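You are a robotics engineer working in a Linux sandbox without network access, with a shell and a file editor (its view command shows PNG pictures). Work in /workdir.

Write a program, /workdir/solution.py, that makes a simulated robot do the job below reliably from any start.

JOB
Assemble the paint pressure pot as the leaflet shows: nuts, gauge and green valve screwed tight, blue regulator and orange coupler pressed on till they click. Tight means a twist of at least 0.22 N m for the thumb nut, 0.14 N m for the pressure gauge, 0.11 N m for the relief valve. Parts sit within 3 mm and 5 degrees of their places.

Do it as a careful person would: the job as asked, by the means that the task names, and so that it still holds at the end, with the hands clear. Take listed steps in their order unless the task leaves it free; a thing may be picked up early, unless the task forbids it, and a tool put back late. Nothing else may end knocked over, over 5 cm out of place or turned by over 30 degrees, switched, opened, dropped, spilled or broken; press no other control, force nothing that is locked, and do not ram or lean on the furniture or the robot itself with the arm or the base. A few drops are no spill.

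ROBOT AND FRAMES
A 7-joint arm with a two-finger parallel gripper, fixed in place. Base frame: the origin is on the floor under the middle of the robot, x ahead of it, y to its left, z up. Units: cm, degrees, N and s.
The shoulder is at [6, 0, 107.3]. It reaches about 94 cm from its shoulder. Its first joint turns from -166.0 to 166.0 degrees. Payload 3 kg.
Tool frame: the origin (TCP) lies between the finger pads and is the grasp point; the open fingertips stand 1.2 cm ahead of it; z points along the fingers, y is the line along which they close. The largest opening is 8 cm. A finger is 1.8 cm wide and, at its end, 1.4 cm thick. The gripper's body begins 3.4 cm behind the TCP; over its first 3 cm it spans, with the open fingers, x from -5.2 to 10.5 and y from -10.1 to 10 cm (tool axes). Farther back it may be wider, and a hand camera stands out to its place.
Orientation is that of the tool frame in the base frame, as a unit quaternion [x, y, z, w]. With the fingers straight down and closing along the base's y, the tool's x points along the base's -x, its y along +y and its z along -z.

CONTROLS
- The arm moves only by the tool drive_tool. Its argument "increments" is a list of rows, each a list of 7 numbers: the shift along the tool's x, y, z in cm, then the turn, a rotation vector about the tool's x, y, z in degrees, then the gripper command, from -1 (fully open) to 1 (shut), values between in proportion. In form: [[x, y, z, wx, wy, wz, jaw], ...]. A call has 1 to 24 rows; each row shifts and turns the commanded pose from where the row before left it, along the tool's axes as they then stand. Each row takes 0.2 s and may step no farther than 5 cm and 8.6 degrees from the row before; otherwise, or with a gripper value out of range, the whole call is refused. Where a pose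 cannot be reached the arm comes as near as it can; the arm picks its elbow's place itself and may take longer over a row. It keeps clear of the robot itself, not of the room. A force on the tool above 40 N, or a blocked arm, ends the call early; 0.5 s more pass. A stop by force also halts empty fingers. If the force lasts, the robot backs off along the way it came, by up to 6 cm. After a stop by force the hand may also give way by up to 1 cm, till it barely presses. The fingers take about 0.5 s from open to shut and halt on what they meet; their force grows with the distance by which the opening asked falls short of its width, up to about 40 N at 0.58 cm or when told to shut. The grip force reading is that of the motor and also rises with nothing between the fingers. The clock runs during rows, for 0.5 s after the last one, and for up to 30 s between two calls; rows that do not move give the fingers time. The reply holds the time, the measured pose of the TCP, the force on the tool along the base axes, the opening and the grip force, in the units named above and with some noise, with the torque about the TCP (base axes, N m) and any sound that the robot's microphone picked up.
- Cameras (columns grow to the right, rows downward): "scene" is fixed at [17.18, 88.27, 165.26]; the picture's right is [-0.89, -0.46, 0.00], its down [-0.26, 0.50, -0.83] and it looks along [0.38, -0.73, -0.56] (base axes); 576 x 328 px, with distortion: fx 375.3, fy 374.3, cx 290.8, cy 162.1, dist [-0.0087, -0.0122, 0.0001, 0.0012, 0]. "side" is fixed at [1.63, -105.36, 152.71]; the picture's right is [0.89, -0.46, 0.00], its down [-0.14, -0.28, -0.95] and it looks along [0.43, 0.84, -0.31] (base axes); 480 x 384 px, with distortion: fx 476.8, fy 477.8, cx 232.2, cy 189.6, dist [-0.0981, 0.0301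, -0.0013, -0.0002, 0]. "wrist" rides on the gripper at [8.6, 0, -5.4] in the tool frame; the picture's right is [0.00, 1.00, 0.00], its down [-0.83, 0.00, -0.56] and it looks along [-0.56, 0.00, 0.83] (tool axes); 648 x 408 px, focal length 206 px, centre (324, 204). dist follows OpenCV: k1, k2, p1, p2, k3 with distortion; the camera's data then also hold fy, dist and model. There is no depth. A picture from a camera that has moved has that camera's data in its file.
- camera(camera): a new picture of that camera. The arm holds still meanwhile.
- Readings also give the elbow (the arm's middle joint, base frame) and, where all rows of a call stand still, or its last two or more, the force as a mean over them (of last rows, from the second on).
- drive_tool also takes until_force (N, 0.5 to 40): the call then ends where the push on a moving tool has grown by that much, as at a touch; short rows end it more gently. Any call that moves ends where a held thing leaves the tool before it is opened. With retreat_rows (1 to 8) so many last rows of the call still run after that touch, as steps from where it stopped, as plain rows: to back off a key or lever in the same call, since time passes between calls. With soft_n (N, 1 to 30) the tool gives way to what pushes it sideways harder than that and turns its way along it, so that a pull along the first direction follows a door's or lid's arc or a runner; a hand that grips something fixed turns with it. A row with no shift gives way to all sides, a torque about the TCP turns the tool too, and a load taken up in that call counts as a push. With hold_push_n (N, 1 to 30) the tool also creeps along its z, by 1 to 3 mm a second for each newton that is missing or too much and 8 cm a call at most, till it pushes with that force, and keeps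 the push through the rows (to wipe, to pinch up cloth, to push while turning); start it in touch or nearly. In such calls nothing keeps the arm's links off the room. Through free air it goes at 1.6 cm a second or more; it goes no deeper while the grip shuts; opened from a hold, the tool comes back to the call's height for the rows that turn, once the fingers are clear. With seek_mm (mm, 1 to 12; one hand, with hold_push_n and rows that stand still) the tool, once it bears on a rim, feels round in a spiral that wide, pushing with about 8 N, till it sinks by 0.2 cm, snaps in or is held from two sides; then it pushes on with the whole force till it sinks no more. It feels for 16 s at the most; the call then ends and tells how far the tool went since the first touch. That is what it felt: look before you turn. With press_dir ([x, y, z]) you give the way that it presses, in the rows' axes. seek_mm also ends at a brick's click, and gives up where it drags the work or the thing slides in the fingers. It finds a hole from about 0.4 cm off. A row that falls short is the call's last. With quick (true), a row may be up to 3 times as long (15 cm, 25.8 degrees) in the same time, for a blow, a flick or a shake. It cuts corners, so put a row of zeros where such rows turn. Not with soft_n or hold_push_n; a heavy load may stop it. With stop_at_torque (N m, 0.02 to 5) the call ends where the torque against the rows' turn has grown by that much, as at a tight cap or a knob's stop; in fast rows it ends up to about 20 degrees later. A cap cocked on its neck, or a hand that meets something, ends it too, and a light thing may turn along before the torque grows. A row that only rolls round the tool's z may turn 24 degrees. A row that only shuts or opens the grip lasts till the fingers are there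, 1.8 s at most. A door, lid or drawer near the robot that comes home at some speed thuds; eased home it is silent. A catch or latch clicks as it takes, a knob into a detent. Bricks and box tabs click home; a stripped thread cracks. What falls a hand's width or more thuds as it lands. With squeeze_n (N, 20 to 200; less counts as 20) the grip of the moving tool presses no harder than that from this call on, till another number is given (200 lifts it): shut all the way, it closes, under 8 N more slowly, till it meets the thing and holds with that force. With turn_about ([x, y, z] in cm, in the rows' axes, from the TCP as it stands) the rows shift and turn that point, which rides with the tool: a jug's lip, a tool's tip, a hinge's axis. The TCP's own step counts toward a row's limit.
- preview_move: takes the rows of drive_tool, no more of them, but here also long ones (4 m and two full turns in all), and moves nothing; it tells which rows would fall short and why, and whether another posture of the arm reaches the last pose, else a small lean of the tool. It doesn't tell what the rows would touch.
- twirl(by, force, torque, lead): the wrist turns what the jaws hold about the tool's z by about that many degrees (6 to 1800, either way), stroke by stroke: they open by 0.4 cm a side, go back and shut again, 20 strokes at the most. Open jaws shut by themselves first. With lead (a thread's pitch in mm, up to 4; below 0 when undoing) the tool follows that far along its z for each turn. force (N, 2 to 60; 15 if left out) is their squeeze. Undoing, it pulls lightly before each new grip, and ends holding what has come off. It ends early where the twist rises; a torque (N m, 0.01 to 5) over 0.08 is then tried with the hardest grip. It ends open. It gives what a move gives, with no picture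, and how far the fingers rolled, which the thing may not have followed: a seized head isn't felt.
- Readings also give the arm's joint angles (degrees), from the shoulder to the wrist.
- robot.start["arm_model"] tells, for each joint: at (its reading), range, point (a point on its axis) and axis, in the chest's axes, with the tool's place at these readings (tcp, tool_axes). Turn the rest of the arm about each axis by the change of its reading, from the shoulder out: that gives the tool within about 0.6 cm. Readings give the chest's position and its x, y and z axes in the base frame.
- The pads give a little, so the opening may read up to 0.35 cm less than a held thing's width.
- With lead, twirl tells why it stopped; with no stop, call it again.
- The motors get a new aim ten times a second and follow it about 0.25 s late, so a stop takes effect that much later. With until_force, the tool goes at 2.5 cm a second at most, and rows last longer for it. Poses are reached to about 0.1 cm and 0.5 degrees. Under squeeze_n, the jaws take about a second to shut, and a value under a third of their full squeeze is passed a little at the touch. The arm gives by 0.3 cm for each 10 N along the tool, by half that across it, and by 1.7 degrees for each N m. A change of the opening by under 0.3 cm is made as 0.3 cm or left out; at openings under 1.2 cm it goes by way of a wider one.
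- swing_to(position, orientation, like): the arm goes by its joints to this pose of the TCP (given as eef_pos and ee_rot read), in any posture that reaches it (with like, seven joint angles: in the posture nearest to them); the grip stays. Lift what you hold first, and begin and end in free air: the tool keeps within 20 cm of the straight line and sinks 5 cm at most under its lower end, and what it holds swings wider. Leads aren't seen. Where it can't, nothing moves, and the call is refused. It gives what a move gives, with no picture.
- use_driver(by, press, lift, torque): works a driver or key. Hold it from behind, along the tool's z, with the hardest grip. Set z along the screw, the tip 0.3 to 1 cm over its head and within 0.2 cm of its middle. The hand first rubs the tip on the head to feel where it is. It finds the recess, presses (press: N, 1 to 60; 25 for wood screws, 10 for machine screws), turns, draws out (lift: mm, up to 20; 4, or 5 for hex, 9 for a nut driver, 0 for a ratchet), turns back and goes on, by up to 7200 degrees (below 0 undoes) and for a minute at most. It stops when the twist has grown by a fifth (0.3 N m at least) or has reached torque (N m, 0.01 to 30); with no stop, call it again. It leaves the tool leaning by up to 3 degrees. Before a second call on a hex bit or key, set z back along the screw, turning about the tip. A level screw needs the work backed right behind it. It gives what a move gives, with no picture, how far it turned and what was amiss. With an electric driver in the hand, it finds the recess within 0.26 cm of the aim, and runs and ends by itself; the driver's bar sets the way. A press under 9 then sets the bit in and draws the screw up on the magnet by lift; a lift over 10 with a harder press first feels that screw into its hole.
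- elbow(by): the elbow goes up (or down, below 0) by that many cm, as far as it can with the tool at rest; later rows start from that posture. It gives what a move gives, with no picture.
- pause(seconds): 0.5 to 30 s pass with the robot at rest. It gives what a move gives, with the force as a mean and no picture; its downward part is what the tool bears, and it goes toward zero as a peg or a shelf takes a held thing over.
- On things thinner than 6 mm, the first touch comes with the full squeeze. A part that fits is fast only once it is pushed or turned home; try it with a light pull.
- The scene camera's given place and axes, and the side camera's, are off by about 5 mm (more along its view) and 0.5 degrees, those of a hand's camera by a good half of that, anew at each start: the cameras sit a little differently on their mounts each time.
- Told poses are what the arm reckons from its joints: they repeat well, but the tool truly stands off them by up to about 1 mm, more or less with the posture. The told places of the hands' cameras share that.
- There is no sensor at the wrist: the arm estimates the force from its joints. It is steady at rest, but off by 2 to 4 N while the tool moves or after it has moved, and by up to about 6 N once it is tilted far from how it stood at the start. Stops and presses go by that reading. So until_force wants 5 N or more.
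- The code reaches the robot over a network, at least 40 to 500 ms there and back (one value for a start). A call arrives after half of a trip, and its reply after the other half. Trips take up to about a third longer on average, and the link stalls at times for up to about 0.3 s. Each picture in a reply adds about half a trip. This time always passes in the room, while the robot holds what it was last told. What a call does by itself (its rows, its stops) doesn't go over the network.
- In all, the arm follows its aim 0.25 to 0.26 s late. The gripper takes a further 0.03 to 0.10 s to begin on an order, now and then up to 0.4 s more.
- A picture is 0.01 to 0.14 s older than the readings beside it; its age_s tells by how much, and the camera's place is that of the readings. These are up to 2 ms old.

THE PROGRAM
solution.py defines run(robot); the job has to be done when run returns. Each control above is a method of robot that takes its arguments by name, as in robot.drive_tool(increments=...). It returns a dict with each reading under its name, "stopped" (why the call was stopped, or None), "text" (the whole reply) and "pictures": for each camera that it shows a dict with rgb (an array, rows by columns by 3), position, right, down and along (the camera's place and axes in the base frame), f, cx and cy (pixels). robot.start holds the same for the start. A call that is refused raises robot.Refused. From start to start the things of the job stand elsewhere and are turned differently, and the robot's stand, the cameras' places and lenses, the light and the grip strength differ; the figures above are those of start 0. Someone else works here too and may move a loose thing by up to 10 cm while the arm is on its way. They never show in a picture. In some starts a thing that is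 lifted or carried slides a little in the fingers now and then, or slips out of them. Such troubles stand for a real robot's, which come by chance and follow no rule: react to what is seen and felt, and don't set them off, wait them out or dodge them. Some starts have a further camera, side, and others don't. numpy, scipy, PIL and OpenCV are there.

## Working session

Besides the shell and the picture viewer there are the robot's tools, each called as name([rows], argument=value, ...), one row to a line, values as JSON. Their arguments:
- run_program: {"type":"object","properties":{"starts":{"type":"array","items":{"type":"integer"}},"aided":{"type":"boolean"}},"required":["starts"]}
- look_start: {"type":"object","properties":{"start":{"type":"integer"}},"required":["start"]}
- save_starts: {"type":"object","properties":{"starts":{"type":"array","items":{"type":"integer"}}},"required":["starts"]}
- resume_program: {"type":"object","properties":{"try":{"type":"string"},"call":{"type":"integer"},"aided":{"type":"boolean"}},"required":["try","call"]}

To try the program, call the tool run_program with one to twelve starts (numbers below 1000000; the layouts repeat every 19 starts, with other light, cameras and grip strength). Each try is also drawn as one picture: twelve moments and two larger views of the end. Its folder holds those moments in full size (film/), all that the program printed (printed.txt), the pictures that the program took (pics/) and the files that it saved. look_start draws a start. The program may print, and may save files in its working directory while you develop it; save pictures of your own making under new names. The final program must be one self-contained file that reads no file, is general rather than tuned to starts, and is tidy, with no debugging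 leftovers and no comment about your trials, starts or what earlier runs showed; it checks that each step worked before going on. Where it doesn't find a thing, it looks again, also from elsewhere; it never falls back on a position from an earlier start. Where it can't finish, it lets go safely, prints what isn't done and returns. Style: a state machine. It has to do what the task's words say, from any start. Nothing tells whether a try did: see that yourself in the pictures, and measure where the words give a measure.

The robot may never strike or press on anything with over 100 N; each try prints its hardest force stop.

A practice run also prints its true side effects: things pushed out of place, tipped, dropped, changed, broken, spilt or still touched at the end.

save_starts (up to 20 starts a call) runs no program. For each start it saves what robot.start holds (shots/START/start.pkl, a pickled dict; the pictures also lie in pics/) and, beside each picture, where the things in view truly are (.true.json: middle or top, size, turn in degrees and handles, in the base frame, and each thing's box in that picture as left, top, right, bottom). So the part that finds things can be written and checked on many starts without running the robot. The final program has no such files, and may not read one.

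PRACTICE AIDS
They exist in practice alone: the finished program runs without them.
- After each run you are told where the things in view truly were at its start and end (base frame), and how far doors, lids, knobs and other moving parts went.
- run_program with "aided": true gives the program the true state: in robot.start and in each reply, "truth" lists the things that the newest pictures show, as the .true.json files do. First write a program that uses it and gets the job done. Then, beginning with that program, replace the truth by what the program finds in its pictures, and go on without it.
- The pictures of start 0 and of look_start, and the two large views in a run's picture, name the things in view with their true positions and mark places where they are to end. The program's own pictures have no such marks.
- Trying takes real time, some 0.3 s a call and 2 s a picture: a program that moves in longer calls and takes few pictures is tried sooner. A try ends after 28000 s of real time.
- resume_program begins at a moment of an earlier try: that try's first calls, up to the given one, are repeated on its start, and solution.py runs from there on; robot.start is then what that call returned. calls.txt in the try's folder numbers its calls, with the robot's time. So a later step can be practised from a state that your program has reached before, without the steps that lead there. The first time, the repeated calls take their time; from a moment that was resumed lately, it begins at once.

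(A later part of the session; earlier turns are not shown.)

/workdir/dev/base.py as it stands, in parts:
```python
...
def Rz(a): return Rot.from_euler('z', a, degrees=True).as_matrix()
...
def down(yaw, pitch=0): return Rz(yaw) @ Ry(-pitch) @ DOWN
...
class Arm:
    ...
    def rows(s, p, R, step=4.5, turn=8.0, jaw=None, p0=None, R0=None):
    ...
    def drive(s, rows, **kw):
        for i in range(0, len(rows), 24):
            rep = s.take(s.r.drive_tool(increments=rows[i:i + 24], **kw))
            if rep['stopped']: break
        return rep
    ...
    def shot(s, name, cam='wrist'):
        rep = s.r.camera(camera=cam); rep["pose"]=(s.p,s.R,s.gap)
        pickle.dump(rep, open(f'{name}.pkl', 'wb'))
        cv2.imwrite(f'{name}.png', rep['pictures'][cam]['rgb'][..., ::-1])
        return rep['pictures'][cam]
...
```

```bash
cd /workdir; cat runs/014_start0/printed.txt | sed 's/the twist at the wrist //; s/the commanded pose now lies.*//; s/mean force: \[[^]]*\]//' | cut -c1-170 | grep -v "^fine\|^move.*None" | head -150
```

```text
grip 0 -> 3.11 19.5 [ 56.32  18.62 111.75] [-2.4  6.7  0.3] 248.4 
stroke 0 16
    [ 56.34  18.63 111.75] [-0.1  1.   1.7] [0.01, 0.14, 0.0] 3.11 19.3 249.8 stopped in row 3: the torque grew by the amount asked; the commanded pose is now the measure
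   TRUE thumb nut [56.4, 18.4, 110.6] yaw -106.0 tilt 0 [109.2, 111.9]
   real 17 sim 249.8
grip 4.1000000000000005 -> 4.11 0.1 [ 56.34  18.63 111.75] [-0.1  0.7  1.7] 250.9 
   TRUE pressure pot body [60.4, 11.6, 103.6] yaw -90.0 tilt 0 [97.6, 109.6]
    [ 56.3   18.42 111.66] [0.6 0.9 0.3] [0.15, 0.2, 0.08] 4.62 0.0 271.6 None ['', 'fingers rolled: 180.0', 'strokes: 3']
   TRUE thumb nut [56.3, 18.7, 110.5] yaw 74.0 tilt 0 [109.1, 111.8]
grip 4 -> 4.11 0.0 [ 56.3   18.42 111.66] [0.8 0.9 0.4] 272.9 
move [ 56.46  18.4  111.69] err [ 0.   -0.06 -0.05] 0.26 F [ 0.4  1.4 -0.2] M [0.09, 0.16, 0.06] gap 4.11 0.1 t 274.0  [] 
grip 0 -> 3.03 19.0 [ 56.42  18.42 111.72] [-1.   2.7 -0.1] 275.7 
grip 4 -> 4.03 0.1 [ 56.47  18.34 111.72] [0.7 0.5 1. ] 277.5 
move [ 56.46  18.4  111.69] err [-0.05  0.07  0.02] 0.35 F [ 1.   0.4 -0.1] M [0.06, 0.32, -0.04] gap 4.03 0.1 t 279.0  [] 
grip 0 -> 3.15 18.1 [ 56.33  18.57 111.7 ] [-5.1  2.1  0.5] 280.4 
grip 4 -> 3.96 0.0 [ 56.32  18.58 111.7 ] [ 0.8  0.2 -0.1] 282.5 
move [ 56.46  18.4  111.69] err [ 0.09  0.01 -0.01] 0.18 F [-1.7  2.7 -0.2] M [0.08, 0.2, -0.05] gap 4.0 1.5 t 284.1  [] 
grip 0 -> 3.11 17.7 [ 56.32  18.58 111.67] [-6.5  5.7  0.1] 286.1 
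grip 4 -> 4.0 0.0 [ 56.32  18.59 111.67] [ 0.8 -0.3 -0.1] 288.2 
move [ 56.46  18.4  111.69] err [ 0.18 -0.3   0.02] 0.45 F [-1.7  1.   2. ] M [0.07, 0.26, -0.13] gap 4.03 1.0 t 289.7  [] 
grip 0 -> 3.03 19.1 [ 56.49  18.29 111.68] [-5.2  4.5  0.3] 291.4 
grip 4 -> 4.03 0.1 [ 56.49  18.29 111.68] [ 1.3 -0.1  0. ] 293.2 
move [ 56.46  18.4  119.69] err [ 0.21 -0.17  0.09] 0.81 F [ 0.7  0.5 -0.6] M [0.04, 0.13, -0.05] gap 4.03 0.1 t 294.5  [] 
   real 139 sim 294.5
move [ 62.5  11.5 123. ] err [ 0.06 -0.02 -0.1 ] 0.47 F [-0.1  0.9  0.5] M [0.02, 0.2, -0.05] gap 4.03 0.0 t 297.3  [] 
   TRUE pot lid [60.6, 11.8, 109.7] yaw -91.0 tilt 0 [107.4, 112.0]
move [ 52 -14 120] err [ 0.03 -0.04  0.11] 0.43 F [ 0.3  0.3 -1.1] M [0.3, 0.17, -0.09] gap 4.03 0.1 t 300.2  [] 
move [ 52.07 -13.58 105.48] err [ 0.03 -0.02  0.01] 0.54 F [ 1.3 -0.8  0.4] M [0.29, 0.32, -0.18] gap 4.03 0.1 t 301.9  [] 
grip 0 -> 2.52 17.6 [ 52.14 -13.58 101.48] [ 0.4 -0.9  0.5] 306.8 
move [ 52.07 -13.58 123.48] err [-0.06 -0.04  0.01] 0.34 F [ 1.   1.6 -0.6] M [-0.05, 0.2, -0.09] gap 2.52 17.1 t 308.6  [] 
move [ 55.96  11.72 118.86] err [-0.09 -0.12 -0.05] 0.2 F [1.3 0.1 0. ] M [0.17, 0.27, 0.0] gap 2.52 16.8 t 311.5  [] 
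   TRUE relief valve [55.8, 11.8, 113.2] yaw -90.0 tilt 1 [111.2, 115.3]
move [ 55.96  11.72 113.86] err [0.03 0.01 0.78] 0.2 F [0.8 0.4 1.5] M [0.11, 0.26, 0.03] gap 2.52 17.7 t 318.5 stopped in row 5: the force on the tool changed by as much
   TRUE relief valve [55.9, 11.7, 112.8] yaw -90.0 tilt 1 [110.7, 114.8]
    [ 56.1   11.91 114.18] [2.  1.1 1.4] [0.15, 0.15, -0.05] 2.52 18.0 324.8 stopped in row 4: it sank and bears again, or is held from two sides; the commanded pose is n
   TRUE relief valve [56.0, 11.9, 112.3] yaw -88.0 tilt 0 [110.3, 114.3]
    [ 56.03  11.82 114.15] [-3.4 -1.6  1.5] [0.15, 0.14, -0.06] 2.52 17.7 326.5 None []
   TRUE relief valve [56.0, 12.0, 112.3] yaw -178.0 tilt 0 [110.3, 114.3]
grip 0 -> 2.37 19.1 [ 56.08  11.95 114.2 ] [-0.3  3.   0.3] 334.5 
stroke 0 286
    [ 56.05  12.   114.1 ] [-2.8  2.3  0.1] [0.3, 0.05, -0.06] 2.37 18.8 338.6 None []
   TRUE relief valve [56.1, 11.9, 112.2] yaw -109.0 tilt 0 [110.2, 114.2]
   real 265 sim 338.6
grip 0 -> 2.52 17.8 [ 56.15  11.97 114.12] [2.1 1.1 0.9] 346.8 
stroke 1 287
    [ 56.03  12.06 114.06] [-4.  -0.2  1.4] [0.13, 0.13, -0.02] 2.52 17.8 350.1 None []
   TRUE relief valve [56.1, 11.9, 112.1] yaw -37.0 tilt 0 [110.1, 114.1]
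   real 298 sim 350.1
grip 0 -> 2.44 16.9 [ 56.07  11.96 114.01] [-1.4  2.2 -0.8] 357.9 
stroke 2 115
    [ 56.02  11.91 113.98] [0.1 0.  0.1] [0.16, 0.14, 0.01] 2.44 16.9 360.5 stopped in row 6: the torque grew by the amount asked; the commanded pose is now the measured 
   TRUE relief valve [56.1, 11.9, 112.1] yaw -153.0 tilt 0 [110.1, 114.1]
   real 322 sim 360.5
grip 3.5 -> 3.55 0.1 [ 56.02  11.91 113.98] [ 0.2 -0.3  0.2] 361.8 
move [ 56.1   11.91 113.99] err [ 0.03  0.02 -0.02] 0.66 F [2.2 0.1 2. ] M [0.19, 0.3, -0.01] gap 3.55 0.1 t 364.5  [] 
0.13
    [ 56.    11.93 114.05] [0.7 0.8 1.2] [0.14, 0.17, -0.11] 3.81 0.1 380.1 None ['', 'fingers rolled: 120.0', 'strokes: 3']
   TRUE relief valve [56.1, 11.9, 112.1] yaw 86.0 tilt 0 [110.1, 114.1]
move [ 56.1   11.91 113.99] err [ 0.04 -0.05 -0.06] 0.32 F [0.1 0.2 0.7] M [0.15, 0.24, 0.06] gap 3.51 0.1 t 381.2  [] 
0.2
    [ 56.    11.97 113.95] [ 0.9 -0.4  0.7] [0.12, 0.34, 0.03] 3.81 0.0 397.3 None ['', 'fingers rolled: 120.0', 'strokes: 3']
   TRUE relief valve [56.0, 12.0, 112.0] yaw -36.0 tilt 0 [110.0, 114.0]
move [ 56.1   11.91 113.99] err [-0.01 -0.01  0.  ] 0.47 F [ 0.9 -1.2  0.5] M [0.15, 0.32, 0.09] gap 3.51 0.1 t 398.9  [] 
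0.3
    [ 56.04  12.02 113.95] [-0.5 -1.3 -1.2] [0.12, -0.02, -0.11] 3.92 0.0 422.8 rose to the torque asked for ['', 'fingers rolled: 101.0', 'strokes: 4']
   TRUE relief valve [55.9, 12.0, 112.0] yaw -90.0 tilt 0 [110.0, 114.0]
move [ 56.1   11.91 113.99] err [ 0.   -0.02 -0.05] 0.23 F [-0.5 -1.1 -1.1] M [0.07, 0.09, -0.11] gap 3.51 0.0 t 423.9  [] 
0.4
    [ 55.86  11.97 113.95] [ 1.2 -0.5  0. ] [0.18, 0.29, -0.01] 3.85 0.1 440.9 None ['', 'fingers rolled: 120.0', 'strokes: 3']
   TRUE relief valve [55.9, 12.0, 112.0] yaw -90.0 tilt 0 [110.0, 114.0]
move [ 56.1   11.91 119.99] err [0.01 0.04 0.03] 0.11 F [0.8 0.5 0. ] M [-0.06, 0.31, 0.09] gap 3.51 0.2 t 442.2  [] 
   real 572 sim 442.2
move [ 62.5  11.5 123. ] err [-0.03  0.01 -0.02] 0.49 F [ 2.  -0.4  1.1] M [0.16, 0.34, -0.01] gap 3.51 0.1 t 443.5  [] 
   TRUE pot lid [60.6, 11.8, 109.7] yaw -93.0 tilt 0 [107.4, 112.0]
move [ 52 -14 120] err [ 0.11 -0.17  0.07] 0.2 F [ 1.5 -0.4  0.3] M [0.18, 0.22, -0.18] gap 5.44 0.1 t 446.3  [] 
move [ 52.07 -20.08 105.88] err [0.02 0.01 0.01] 0.26 F [0.6 0.3 0. ] M [0.03, 0.28, -0.02] gap 5.44 0.1 t 448.0  [] 
grip 0 -> 3.96 18.0 [ 52.03 -20.08 101.85] [ 0.3 -0.5  1. ] 453.0 
move [ 52.07 -20.08 123.88] err [ 0.03 -0.08 -0.05] 0.41 F [ 0.4  0.8 -0.7] M [-0.03, 0.15, -0.03] gap 3.96 18.3 t 454.9  [] 
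move [ 63.01  15.79 119.26] err [ 0.12 -0.2   0.14] 0.36 F [ 0.  -0.3  0.5] M [0.06, 0.2, 0.0] gap 3.96 18.5 t 458.4  [] 
   TRUE pressure gauge [63.0, 15.8, 113.5] yaw -90.0 tilt 0 [111.3, 115.8]
move [ 63.01  15.79 114.26] err [-0.03 -0.01  0.88] 0.38 F [ 0.5 -0.2  0.9] M [0.16, 0.22, 0.06] gap 3.96 18.2 t 465.5 stopped in row 5: the force on the tool changed by 
   TRUE pressure gauge [62.9, 15.8, 113.1] yaw -90.0 tilt 0 [110.9, 115.3]
    [ 63.09  15.72 114.62] [-0.9 -0.6  0.6] [0.16, 0.04, 0.1] 3.96 18.9 471.0 stopped in row 4: it sank and bears again, or is held from two sides; the commanded pose is 
   TRUE pressure gauge [63.1, 15.7, 112.6] yaw -89.0 tilt 0 [110.4, 114.8]
    [ 63.04  15.67 114.59] [-2.6 -1.3  1.6] [-0.19, 0.28, 0.07] 3.96 18.7 472.8 None []
   TRUE pressure gauge [63.1, 15.7, 112.6] yaw -179.0 tilt 0 [110.4, 114.8]
grip 0 -> 3.92 17.9 [ 63.04  15.71 114.62] [-0.2 -0.4  0.3] 480.3 
stroke 0 240
    [ 63.07  15.73 114.56] [-0.5  0.8  0.3] [0.16, 0.22, 0.04] 3.92 18.6 484.6 stopped in row 12: the torque grew by the amount asked; the commanded pose is now the measu
   TRUE pressure gauge [63.1, 15.8, 112.5] yaw -60.0 tilt 0 [110.3, 114.7]
   real 677 sim 484.6
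grip 4.9 -> 4.96 0.0 [ 63.07  15.73 114.56] [0.3 0.4 0.3] 485.7 
move [ 63.09  15.72 114.55] err [ 0.01  0.   -0.01] 0.62 F [ 1.6 -0.4 -0.4] M [0.13, 0.27, -0.06] gap 4.96 0.0 t 488.3  [] 
0.16
    [ 63.06  15.76 114.49] [ 0.5 -0.7  1.8] [0.15, 0.13, 0.01] 5.92 0.1 505.2 None ['', 'fingers rolled: 120.0', 'strokes: 3']
   TRUE pressure gauge [63.1, 15.8, 112.4] yaw 179.0 tilt 0 [110.2, 114.6]
move [ 63.09  15.72 114.55] err [ 0.04 -0.05  0.03] 0.11 F [-1.1  0.5  1.8] M [0.07, -0.07, 0.02] gap 4.96 0.1 t 506.3  [] 
0.25
    [ 63.12  15.72 114.56] [ 0.6 -0.5  0.7] [0.28, 0.17, 0.0] 5.96 0.1 522.5 None ['', 'fingers rolled: 120.0', 'strokes: 3']
   TRUE pressure gauge [63.1, 15.7, 112.4] yaw 59.0 tilt 0 [110.2, 114.6]
move [ 63.09  15.72 114.55] err [0.03 0.02 0.03] 0.47 F [-0.5 -0.3  0.9] M [0.24, 0.03, 0.04] gap 4.96 0.1 t 523.5  [] 
0.35
    [ 63.02  15.71 114.55] [1.7 0.9 0.2] [0.09, 0.4, 0.06] 5.99 0.1 540.5 None ['', 'fingers rolled: 120.0', 'strokes: 3']
   TRUE pressure gauge [63.1, 15.7, 112.3] yaw -61.0 tilt 0 [110.1, 114.5]
move [ 63.09  15.72 114.55] err [ 0.01  0.08 -0.  ] 0.26 F [ 1.  -1.4 -0.4] M [0.45, 0.24, 0.0] gap 5.03 0.1 t 542.1  [] 
0.5
    [ 63.04  15.79 114.49] [-0.1  0.1 -0.3] [0.16, -0.02, 0.02] 5.92 0.0 558.9 None ['', 'fingers rolled: 120.0', 'strokes: 3']
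   TRUE pressure gauge [63.1, 15.8, 112.3] yaw 179.0 tilt 0 [110.1, 114.5]
move [ 63.09  15.72 114.55] err [ 0.   -0.01  0.01] 0.26 F [0.5 0.8 0.1] M [-0.02, 0.16, -0.08] gap 4.96 0.0 t 560.0  [] 
0.7
    [ 63.09  15.74 114.54] [ 0.3 -0.1 -1. ] [0.15, 0.17, -0.07] 5.92 0.1 577.0 None ['', 'fingers rolled: 120.0', 'strokes: 3']
   TRUE pressure gauge [63.1, 15.8, 112.3] yaw 59.0 tilt 0 [110.1, 114.5]
move [ 63.09  15.72 120.55] err [-0.01  0.01 -0.02] 0.0 F [ 1.4  1.2 -1.3] M [-0.04, 0.35, 0.01] gap 4.96 0.1 t 578.3  [] 
   real 963 sim 578.3
move [ 62.5  11.5 123. ] err [-0.04  0.01  0.03] 0.26 F [1.5 0.7 0.9] M [0.08, 0.36, 0.0] gap 4.96 0.1 t 579.6  [] 
   TRUE pot lid [60.6, 11.8, 109.7] yaw -92.0 tilt 0 [107.4, 112.0]
```

```bash
cd /workdir
cat dev/base.py > solution.py; cat >> solution.py <<'EOF'
def reach(p,R):
    z=R[:,2]; r=np.array([p[0]-6,p[1],0]); w=p-20.7*z-[6,0,107.3]; u=w-z*(w@z); u/=np.linalg.norm(u)
    return np.linalg.norm(w-8.8*u)
def run(robot):
    a=Arm(robot); T=time.time(); print('start',T%10000)
    ref={'pot liner':(3.5,-19.5),'pot lid':(12,31.5),'pressure pot body':(0,0),'air regulator':(-8.5,-38.5)}
    t=[t for t in robot.start['truth'] if t['name'] in ref][0]; by=t['yaw']+90; B=Rz(by)
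    P=np.array([*t['centre'][:2],97.6])-B@np.array([*ref[t['name']],0]); az=np.degrees(np.arctan2(P[1],P[0]-6))
    pickle.dump((P,by),open('board.pkl','wb'))
    def go(name,p,yaw,pitch=0):
        while reach(p,down(yaw,pitch))>70.5 and pitch<35: pitch+=3
        R=down(yaw,pitch); a.drive(a.rows(p,R,step=4.9,turn=8.5))
        if name: a.shot(name)
    F=P+[0,0,9.2]
    go('c0',F+Rz(az)@[-2,0,16],az,-15)
    go('c1',F+Rz(az-70)@[1,0,11],az-70)
    go('c2',F+Rz(az)@[-3,0,8],az,20)
    go('c3',F+Rz(az+80)@[1,0,11],az+80)
    go('sl',P+B@[1,24,24],by,0)
    go('nut',P+B@[-3,29.8,7],by); go('washer',P+B@[-9,30,5.5],by); go('lid',P+B@[10,30,11],az+20,10)
    go(None,P+B@[0,20,20],by)
    go('sr',P+B@[3,-26,24],by,0)
    go('liner',P+B@[3.5,-14.2,15],by); go(None,P+B@[3,-26,19],by); go('tube',P+B@[0,-32.5,18],by); go('fit',P+B@[-8.5,-28,9],by)
    print('end',time.time()%10000,a.rep['t'])
EOF
```

```text
(no output)
```

run_program(starts=[20,22,25,27,29,30,34,36], aided=true)

```text
start 20: the program ran to its end; ended at 31 s after 26 calls; force stops 0; side effects: none; picture: runs/015_start20/film.png
truly, at the start (base frame, cm): lid gasket middle [75.0, -22.3, 98.7], turned -90.0 degrees; pot liner middle [64.0, -8.0, 102.3], turned -90.0 degrees; pot lid middle [72.5, 43.0, 99.9], turned -90.0 degrees; brass washer middle [51.5, 48.5, 98.5], turned -90.0 degrees; brass washer middle [51.5, 41.5, 98.5], turned -90.0 degrees; brass washer middle [51.5, 34.5, 98.5], turned -90.0 degrees; pickup tube middle [60.5, -21.0, 104.8], turned -90.0 degrees; thumb nut middle [57.5, 48.3, 98.9], turned -90.0 degrees; thumb nut middle [57.5, 41.3, 98.9], turned -90.0 degrees; thumb nut middle [57.5, 34.3, 98.9], turned -90.0 degrees; pressure gauge middle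 [52.0, -20.0, 99.8], turned -90.0 degrees; relief valve middle [52.0, -13.5, 99.6], turned -90.0 degrees; air regulator middle [52.0, -27.0, 100.2], turned -90.0 degrees; hose coupler middle [52.0, -7.5, 99.4], turned -90.0 degrees; pressure pot body middle [60.5, 11.5, 103.6], turned -90.0 degrees
truly, at the end (base frame, cm): lid gasket middle [75.0, -22.3, 98.7], turned -90.0 degrees; pot liner middle [64.0, -8.0, 102.3], turned -90.0 degrees; pot lid middle [72.5, 43.0, 99.9], turned -90.0 degrees; brass washer middle [51.5, 48.5, 98.5], turned -90.0 degrees; brass washer middle [51.5, 41.5, 98.5], turned -90.0 degrees; brass washer middle [51.5, 34.5, 98.5], turned -90.0 degrees; pickup tube middle [60.5, -21.0, 104.8], turned -90.0 degrees; thumb nut middle [57.5, 48.3, 98.9], turned -90.0 degrees; thumb nut middle [57.5, 41.3, 98.9], turned -90.0 degrees; thumb nut middle [57.5, 34.3, 98.9], turned -90.0 degrees; pressure gauge middle [52.0, -20.0, 99.8], turned -90.0 degrees; relief valve middle [52.0, -13.5, 99.6], turned -90.0 degrees; air regulator middle [52.0, -27.0, 100.2], turned -90.0 degrees; hose coupler middle [52.0, -7.5, 99.4], turned -90.0 degrees; pressure pot body middle [60.5, 11.5, 103.6], turned -90.0 degrees; brass knob middle [74.4, -36.8, 93.4], turned -90.0 degrees
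truly, parts that move: palm sander switch turns from 0 (shut) to 50 (open) degrees: -0 at the start, -0 to -0 on the way, -0 at the end
start 3638.0198760032654
end 3666.442522287369 30.7

start 22: the program ran to its end; ended at 27 s after 26 calls; force stops 0; side effects: none; picture: runs/015_start22/film.png
truly, at the start (base frame, cm): lid gasket middle [65.3, 40.8, 98.7], turned -45.0 degrees; pot liner middle [47.4, 43.1, 102.3], turned -45.0 degrees; pot lid middle [17.3, 85.2, 99.9], turned -45.0 degrees; brass washer middle [-1.4, 74.2, 98.5], turned -45.0 degrees; brass washer middle [3.5, 69.3, 98.5], turned -45.0 degrees; brass washer middle [8.5, 64.3, 98.5], turned -45.0 degrees; pickup tube middle [54.1, 31.5, 104.8], turned -45.0 degrees; thumb nut middle [2.9, 78.4, 98.9], turned -45.0 degrees; thumb nut middle [7.9, 73.4, 98.9], turned -45.0 degrees; thumb nut middle [12.8, 68.5, 98.9], turned -45.0 degrees; pressure gauge middle [47.4, 26.2, 99.8], turned -45.0 degrees; relief valve middle [42.8, 30.8, 99.6], turned -45.0 degrees; air regulator middle [52.3, 21.2, 100.2], turned -45.0 degrees; hose coupler middle [38.5, 35.0, 99.4], turned -45.0 degrees; pressure pot body middle [31.1, 54.4, 103.6], turned -45.0 degrees; brass knob middle [75.1, 30.1, 93.4], turned -45.0 degrees
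truly, at the end (base frame, cm): lid gasket middle [65.3, 40.8, 98.7], turned -45.0 degrees; pot liner middle [47.4, 43.1, 102.3], turned -45.0 degrees; pot lid middle [17.3, 85.2, 99.9], turned -45.0 degrees; brass washer middle [-1.4, 74.2, 98.5], turned -45.0 degrees; brass washer middle [3.5, 69.3, 98.5], turned -45.0 degrees; brass washer middle [8.5, 64.3, 98.5], turned -45.0 degrees; pickup tube middle [54.1, 31.5, 104.8], turned -45.0 degrees; thumb nut middle [2.9, 78.4, 98.9], turned -45.0 degrees; thumb nut middle [7.9, 73.4, 98.9], turned -45.0 degrees; thumb nut middle [12.8, 68.5, 98.9], turned -45.0 degrees; pressure gauge middle [47.4, 26.2, 99.8], turned -45.0 degrees; relief valve middle [42.8, 30.8, 99.6], turned -45.0 degrees; air regulator middle [52.3, 21.2, 100.2], turned -45.0 degrees; hose coupler middle [38.5, 35.0, 99.4], turned -45.0 degrees; pressure pot body middle [31.1, 54.4, 103.6], turned -45.0 degrees; brass knob middle [75.1, 30.1, 93.4], turned -45.0 degrees
truly, parts that move: palm sander switch turns from 0 (shut) to 50 (open) degrees: -0 at the start, -0 to -0 on the way, -0 at the end
start 3636.089331626892
end 3662.9641036987305 26.7

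start 25: the program ran to its end; ended at 30 s after 26 calls; force stops 0; side effects: none; picture: runs/015_start25/film.png
truly, at the start (base frame, cm): lid gasket middle [75.9, 37.3, 98.7], turned -45.0 degrees; pot liner middle [58.0, 39.6, 102.3], turned -45.0 degrees; pot lid middle [27.9, 81.7, 99.9], turned -45.0 degrees; brass washer middle [9.2, 70.7, 98.5], turned -45.0 degrees; brass washer middle [14.1, 65.8, 98.5], turned -45.0 degrees; brass washer middle [19.1, 60.8, 98.5], turned -45.0 degrees; pickup tube middle [64.7, 27.9, 104.8], turned -45.0 degrees; thumb nut middle [13.5, 74.8, 98.9], turned -45.0 degrees; thumb nut middle [18.5, 69.9, 98.9], turned -45.0 degrees; thumb nut middle [23.4, 64.9, 98.9], turned -45.0 degrees; pressure gauge middle [58.0, 22.6, 99.8], turned -45.0 degrees; relief valve middle [53.4, 27.2, 99.6], turned -45.0 degrees; air regulator middle [62.9, 17.7, 100.2], turned -45.0 degrees; hose coupler middle [49.1, 31.5, 99.4], turned -45.0 degrees; pressure pot body middle [41.7, 50.9, 103.6], turned -45.0 degrees
truly, at the end (base frame, cm): lid gasket middle [75.9, 37.3, 98.7], turned -45.0 degrees; pot liner middle [58.0, 39.6, 102.3], turned -45.0 degrees; pot lid middle [27.9, 81.7, 99.9], turned -45.0 degrees; brass washer middle [9.2, 70.7, 98.5], turned -45.0 degrees; brass washer middle [14.1, 65.8, 98.5], turned -45.0 degrees; brass washer middle [19.1, 60.8, 98.5], turned -45.0 degrees; pickup tube middle [64.7, 27.9, 104.8], turned -45.0 degrees; thumb nut middle [13.5, 74.8, 98.9], turned -45.0 degrees; thumb nut middle [18.5, 69.9, 98.9], turned -45.0 degrees; thumb nut middle [23.4, 64.9, 98.9], turned -45.0 degrees; pressure gauge middle [58.0, 22.6, 99.8], turned -45.0 degrees; relief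 valve middle [53.4, 27.2, 99.6], turned -45.0 degrees; air regulator middle [62.9, 17.7, 100.2], turned -45.0 degrees; hose coupler middle [49.1, 31.5, 99.4], turned -45.0 degrees; pressure pot body middle [41.7, 50.9, 103.6], turned -45.0 degrees; brass knob middle [85.7, 26.6, 93.4], turned -45.0 degrees
truly, parts that move: palm sander switch turns from 0 (shut) to 50 (open) degrees: -0 at the start, -0 to -0 on the way, -0 at the end
start 3638.373041152954
end 3667.3625717163086 29.9

start 27: the program ran to its end; ended at 28 s after 26 calls; force stops 0; side effects: none; picture: runs/015_start27/film.png
truly, at the start (base frame, cm): lid gasket middle [72.3, 26.7, 98.7], turned -45.0 degrees; pot liner middle [54.4, 29.0, 102.3], turned -45.0 degrees; pot lid middle [24.4, 71.1, 99.9], turned -45.0 degrees; brass washer middle [5.7, 60.1, 98.5], turned -45.0 degrees; brass washer middle [10.6, 55.2, 98.5], turned -45.0 degrees; brass washer middle [15.6, 50.2, 98.5], turned -45.0 degrees; pickup tube middle [61.2, 17.3, 104.8], turned -45.0 degrees; thumb nut middle [10.0, 64.2, 98.9], turned -45.0 degrees; thumb nut middle [15.0, 59.3, 98.9], turned -45.0 degrees; thumb nut middle [19.9, 54.3, 98.9], turned -45.0 degrees; pressure gauge middle [54.4, 12.0, 99.8], turned -45.0 degrees; relief valve middle [49.9, 16.6, 99.6], turned -45.0 degrees; air regulator middle [59.4, 7.1, 100.2], turned -45.0 degrees; hose coupler middle [45.6, 20.9, 99.4], turned -45.0 degrees; pressure pot body middle [38.2, 40.3, 103.6], turned -45.0 degrees; leaflet middle [54.6, 56.7, 115.4], turned -45.0 degrees
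truly, at the end (base frame, cm): lid gasket middle [72.3, 26.7, 98.7], turned -45.0 degrees; pot liner middle [54.4, 29.0, 102.3], turned -45.0 degrees; pot lid middle [24.4, 71.1, 99.9], turned -45.0 degrees; brass washer middle [5.7, 60.1, 98.5], turned -45.0 degrees; brass washer middle [10.6, 55.2, 98.5], turned -45.0 degrees; brass washer middle [15.6, 50.2, 98.5], turned -45.0 degrees; pickup tube middle [61.2, 17.3, 104.8], turned -45.0 degrees; thumb nut middle [10.0, 64.2, 98.9], turned -45.0 degrees; thumb nut middle [15.0, 59.3, 98.9], turned -45.0 degrees; thumb nut middle [19.9, 54.3, 98.9], turned -45.0 degrees; pressure gauge middle [54.4, 12.0, 99.8], turned -45.0 degrees; relief valve middle [49.9, 16.6, 99.6], turned -45.0 degrees; air regulator middle [59.4, 7.1, 100.2], turned -45.0 degrees; hose coupler middle [45.6, 20.9, 99.4], turned -45.0 degrees; pressure pot body middle [38.2, 40.3, 103.6], turned -45.0 degrees; brass knob middle [82.2, 16.0, 93.4], turned -45.0 degrees
truly, parts that move: palm sander switch turns from 0 (shut) to 50 (open) degrees: -0 at the start, -0 to -0 on the way, -0 at the end
start 3638.1169517040253
end 3664.8128905296326 27.9

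start 29: the program ran to its end; ended at 37 s after 26 calls; force stops 0; side effects: none; picture: runs/015_start29/film.png
truly, at the start (base frame, cm): lid gasket middle [60.0, -22.3, 98.7], turned -90.0 degrees; pot liner middle [49.0, -8.0, 102.3], turned -90.0 degrees; pot lid middle [57.5, 43.0, 99.9], turned -90.0 degrees; brass washer middle [36.5, 48.5, 98.5], turned -90.0 degrees; brass washer middle [36.5, 41.5, 98.5], turned -90.0 degrees; brass washer middle [36.5, 34.5, 98.5], turned -90.0 degrees; pickup tube middle [45.5, -21.0, 104.8], turned -90.0 degrees; thumb nut middle [42.5, 48.3, 98.9], turned -90.0 degrees; thumb nut middle [42.5, 41.3, 98.9], turned -90.0 degrees; thumb nut middle [42.5, 34.3, 98.9], turned -90.0 degrees; pressure gauge middle [37.0, -20.0, 99.8], turned -90.0 degrees; relief valve middle [37.0, -13.5, 99.6], turned -90.0 degrees; air regulator middle [37.0, -27.0, 100.2], turned -90.0 degrees; hose coupler middle [37.0, -7.5, 99.4], turned -90.0 degrees; pressure pot body middle [45.5, 11.5, 103.6], turned -90.0 degrees; leaflet middle [68.7, 11.5, 115.4], turned -90.0 degrees
truly, at the end (base frame, cm): lid gasket middle [60.0, -22.3, 98.7], turned -90.0 degrees; pot liner middle [49.0, -8.0, 102.3], turned -90.0 degrees; pot lid middle [57.5, 43.0, 99.9], turned -90.0 degrees; brass washer middle [36.5, 48.5, 98.5], turned -90.0 degrees; brass washer middle [36.5, 41.5, 98.5], turned -90.0 degrees; brass washer middle [36.5, 34.5, 98.5], turned -90.0 degrees; pickup tube middle [45.5, -21.0, 104.8], turned -90.0 degrees; thumb nut middle [42.5, 48.3, 98.9], turned -90.0 degrees; thumb nut middle [42.5, 41.3, 98.9], turned -90.0 degrees; thumb nut middle [42.5, 34.3, 98.9], turned -90.0 degrees; pressure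 gauge middle [37.0, -20.0, 99.8], turned -90.0 degrees; relief valve middle [37.0, -13.5, 99.6], turned -90.0 degrees; air regulator middle [37.0, -27.0, 100.2], turned -90.0 degrees; hose coupler middle [37.0, -7.5, 99.4], turned -90.0 degrees; pressure pot body middle [45.5, 11.5, 103.6], turned -90.0 degrees; brass knob middle [59.4, -36.8, 93.4], turned -90.0 degrees
truly, parts that move: palm sander switch turns from 0 (shut) to 50 (open) degrees: -0 at the start, -0 to -0 on the way, -0 at the end
start 3657.920610666275
end 3689.823333978653 36.1

start 30: the program ran to its end; ended at 35 s after 26 calls; force stops 0; side effects: none; picture: runs/015_start30/film.png
truly, at the start (base frame, cm): lid gasket middle [72.3, 19.6, 98.7], turned -45.0 degrees; pot liner middle [54.4, 21.9, 102.3], turned -45.0 degrees; pot lid middle [24.4, 64.0, 99.9], turned -45.0 degrees; brass washer middle [5.7, 53.0, 98.5], turned -45.0 degrees; brass washer middle [10.6, 48.1, 98.5], turned -45.0 degrees; brass washer middle [15.6, 43.1, 98.5], turned -45.0 degrees; pickup tube middle [61.2, 10.3, 104.8], turned -45.0 degrees; thumb nut middle [10.0, 57.2, 98.9], turned -45.0 degrees; thumb nut middle [15.0, 52.2, 98.9], turned -45.0 degrees; thumb nut middle [19.9, 47.3, 98.9], turned -45.0 degrees; pressure gauge middle [54.4, 4.9, 99.8], turned -45.0 degrees; relief valve middle [49.9, 9.5, 99.6], turned -45.0 degrees; air regulator middle [59.4, 0.0, 100.2], turned -45.0 degrees; hose coupler middle [45.6, 13.8, 99.4], turned -45.0 degrees; leaflet middle [54.6, 49.6, 115.4], turned -45.0 degrees; pressure pot body middle [38.2, 33.2, 103.6], turned -45.0 degrees
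truly, at the end (base frame, cm): lid gasket middle [72.3, 19.6, 98.7], turned -45.0 degrees; pot liner middle [54.4, 21.9, 102.3], turned -45.0 degrees; pot lid middle [24.4, 64.0, 99.9], turned -45.0 degrees; brass washer middle [5.7, 53.0, 98.5], turned -45.0 degrees; brass washer middle [10.6, 48.1, 98.5], turned -45.0 degrees; brass washer middle [15.6, 43.1, 98.5], turned -45.0 degrees; pickup tube middle [61.2, 10.3, 104.8], turned -45.0 degrees; thumb nut middle [10.0, 57.2, 98.9], turned -45.0 degrees; thumb nut middle [15.0, 52.2, 98.9], turned -45.0 degrees; thumb nut middle [19.9, 47.3, 98.9], turned -45.0 degrees; pressure gauge middle [54.4, 4.9, 99.8], turned -45.0 degrees; relief valve middle [49.9, 9.5, 99.6], turned -45.0 degrees; air regulator middle [59.4, 0.0, 100.2], turned -45.0 degrees; hose coupler middle [45.6, 13.8, 99.4], turned -45.0 degrees; pressure pot body middle [38.2, 33.2, 103.6], turned -45.0 degrees; brass knob middle [82.2, 8.9, 93.4], turned -45.0 degrees
truly, parts that move: palm sander switch turns from 0 (shut) to 50 (open) degrees: -0 at the start, -0 to -0 on the way, -0 at the end
start 3655.268380880356
end 3687.2018733024597 34.5

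start 34: the program ran to its end; ended at 29 s after 26 calls; force stops 0; side effects: none; picture: runs/015_start34/film.png
truly, at the start (base frame, cm): lid gasket middle [79.4, 33.8, 98.7], turned -45.0 degrees; pot liner middle [61.5, 36.1, 102.3], turned -45.0 degrees; pot lid middle [31.4, 78.1, 99.9], turned -45.0 degrees; brass washer middle [12.7, 67.2, 98.5], turned -45.0 degrees; brass washer middle [17.7, 62.2, 98.5], turned -45.0 degrees; brass washer middle [22.6, 57.3, 98.5], turned -45.0 degrees; pickup tube middle [68.2, 24.4, 104.8], turned -45.0 degrees; thumb nut middle [17.1, 71.3, 98.9], turned -45.0 degrees; thumb nut middle [22.0, 66.4, 98.9], turned -45.0 degrees; thumb nut middle [27.0, 61.4, 98.9], turned -45.0 degrees; pressure gauge middle [61.5, 19.1, 99.8], turned -45.0 degrees; relief valve middle [56.9, 23.7, 99.6], turned -45.0 degrees; air regulator middle [66.5, 14.2, 100.2], turned -45.0 degrees; hose coupler middle [52.7, 28.0, 99.4], turned -45.0 degrees
truly, at the end (base frame, cm): lid gasket middle [79.4, 33.8, 98.7], turned -45.0 degrees; pot liner middle [61.5, 36.1, 102.3], turned -45.0 degrees; pot lid middle [31.4, 78.1, 99.9], turned -45.0 degrees; brass washer middle [12.7, 67.2, 98.5], turned -45.0 degrees; brass washer middle [17.7, 62.2, 98.5], turned -45.0 degrees; brass washer middle [22.6, 57.3, 98.5], turned -45.0 degrees; pickup tube middle [68.2, 24.4, 104.8], turned -45.0 degrees; thumb nut middle [17.1, 71.3, 98.9], turned -45.0 degrees; thumb nut middle [22.0, 66.4, 98.9], turned -45.0 degrees; thumb nut middle [27.0, 61.4, 98.9], turned -45.0 degrees; pressure gauge middle [61.5, 19.1, 99.8], turned -45.0 degrees; relief valve middle [56.9, 23.7, 99.6], turned -45.0 degrees; air regulator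 middle [66.5, 14.2, 100.2], turned -45.0 degrees; hose coupler middle [52.7, 28.0, 99.4], turned -45.0 degrees; pressure pot body middle [45.2, 47.4, 103.6], turned -45.0 degrees; brass knob middle [89.2, 23.1, 93.4], turned -45.0 degrees
truly, parts that move: palm sander switch turns from 0 (shut) to 50 (open) degrees: -0 at the start, -0 to -0 on the way, -0 at the end
start 3657.7424376010895
end 3685.6595640182495 28.7

start 36: the program ran to its end; ended at 29 s after 26 calls; force stops 0; side effects: none; picture: runs/015_start36/film.png
truly, at the start (base frame, cm): lid gasket middle [70.0, -17.3, 98.7], turned -90.0 degrees; pot liner middle [59.0, -3.0, 102.3], turned -90.0 degrees; pot lid middle [67.5, 48.0, 99.9], turned -90.0 degrees; brass washer middle [46.5, 53.5, 98.5], turned -90.0 degrees; brass washer middle [46.5, 46.5, 98.5], turned -90.0 degrees; brass washer middle [46.5, 39.5, 98.5], turned -90.0 degrees; pickup tube middle [55.5, -16.0, 104.8], turned -90.0 degrees; thumb nut middle [52.5, 53.3, 98.9], turned -90.0 degrees; thumb nut middle [52.5, 46.3, 98.9], turned -90.0 degrees; thumb nut middle [52.5, 39.3, 98.9], turned -90.0 degrees; pressure gauge middle [47.0, -15.0, 99.8], turned -90.0 degrees; relief valve middle [47.0, -8.5, 99.6], turned -90.0 degrees; air regulator middle [47.0, -22.0, 100.2], turned -90.0 degrees; hose coupler middle [47.0, -2.5, 99.4], turned -90.0 degrees; pressure pot body middle [55.5, 16.5, 103.6], turned -90.0 degrees
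truly, at the end (base frame, cm): lid gasket middle [70.0, -17.3, 98.7], turned -90.0 degrees; pot liner middle [59.0, -3.0, 102.3], turned -90.0 degrees; pot lid middle [67.5, 48.0, 99.9], turned -90.0 degrees; brass washer middle [46.5, 53.5, 98.5], turned -90.0 degrees; brass washer middle [46.5, 46.5, 98.5], turned -90.0 degrees; brass washer middle [46.5, 39.5, 98.5], turned -90.0 degrees; pickup tube middle [55.5, -16.0, 104.8], turned -90.0 degrees; thumb nut middle [52.5, 53.3, 98.9], turned -90.0 degrees; thumb nut middle [52.5, 46.3, 98.9], turned -90.0 degrees; thumb nut middle [52.5, 39.3, 98.9], turned -90.0 degrees; pressure gauge middle [47.0, -15.0, 99.8], turned -90.0 degrees; relief valve middle [47.0, -8.5, 99.6], turned -90.0 degrees; air regulator middle [47.0, -22.0, 100.2], turned -90.0 degrees; hose coupler middle [47.0, -2.5, 99.4], turned -90.0 degrees; pressure pot body middle [55.5, 16.5, 103.6], turned -90.0 degrees; brass knob middle [69.4, -31.8, 93.4], turned -90.0 degrees
truly, parts that move: palm sander switch turns from 0 (shut) to 50 (open) degrees: -0 at the start, -0 to -0 on the way, -0 at the end
start 3655.049020767212
end 3681.3731186389923 28.9
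```

```bash
ls /workdir/runs
```

```text
002_start1
003_start0
004_start0
005_start0
006_start0
007_start0
008_start0
009_start0
010_start0
011_start0
012_start0
013_start0
014_start0
015_start20
015_start22
015_start25
015_start27
015_start29
015_start30
015_start34
015_start36
```

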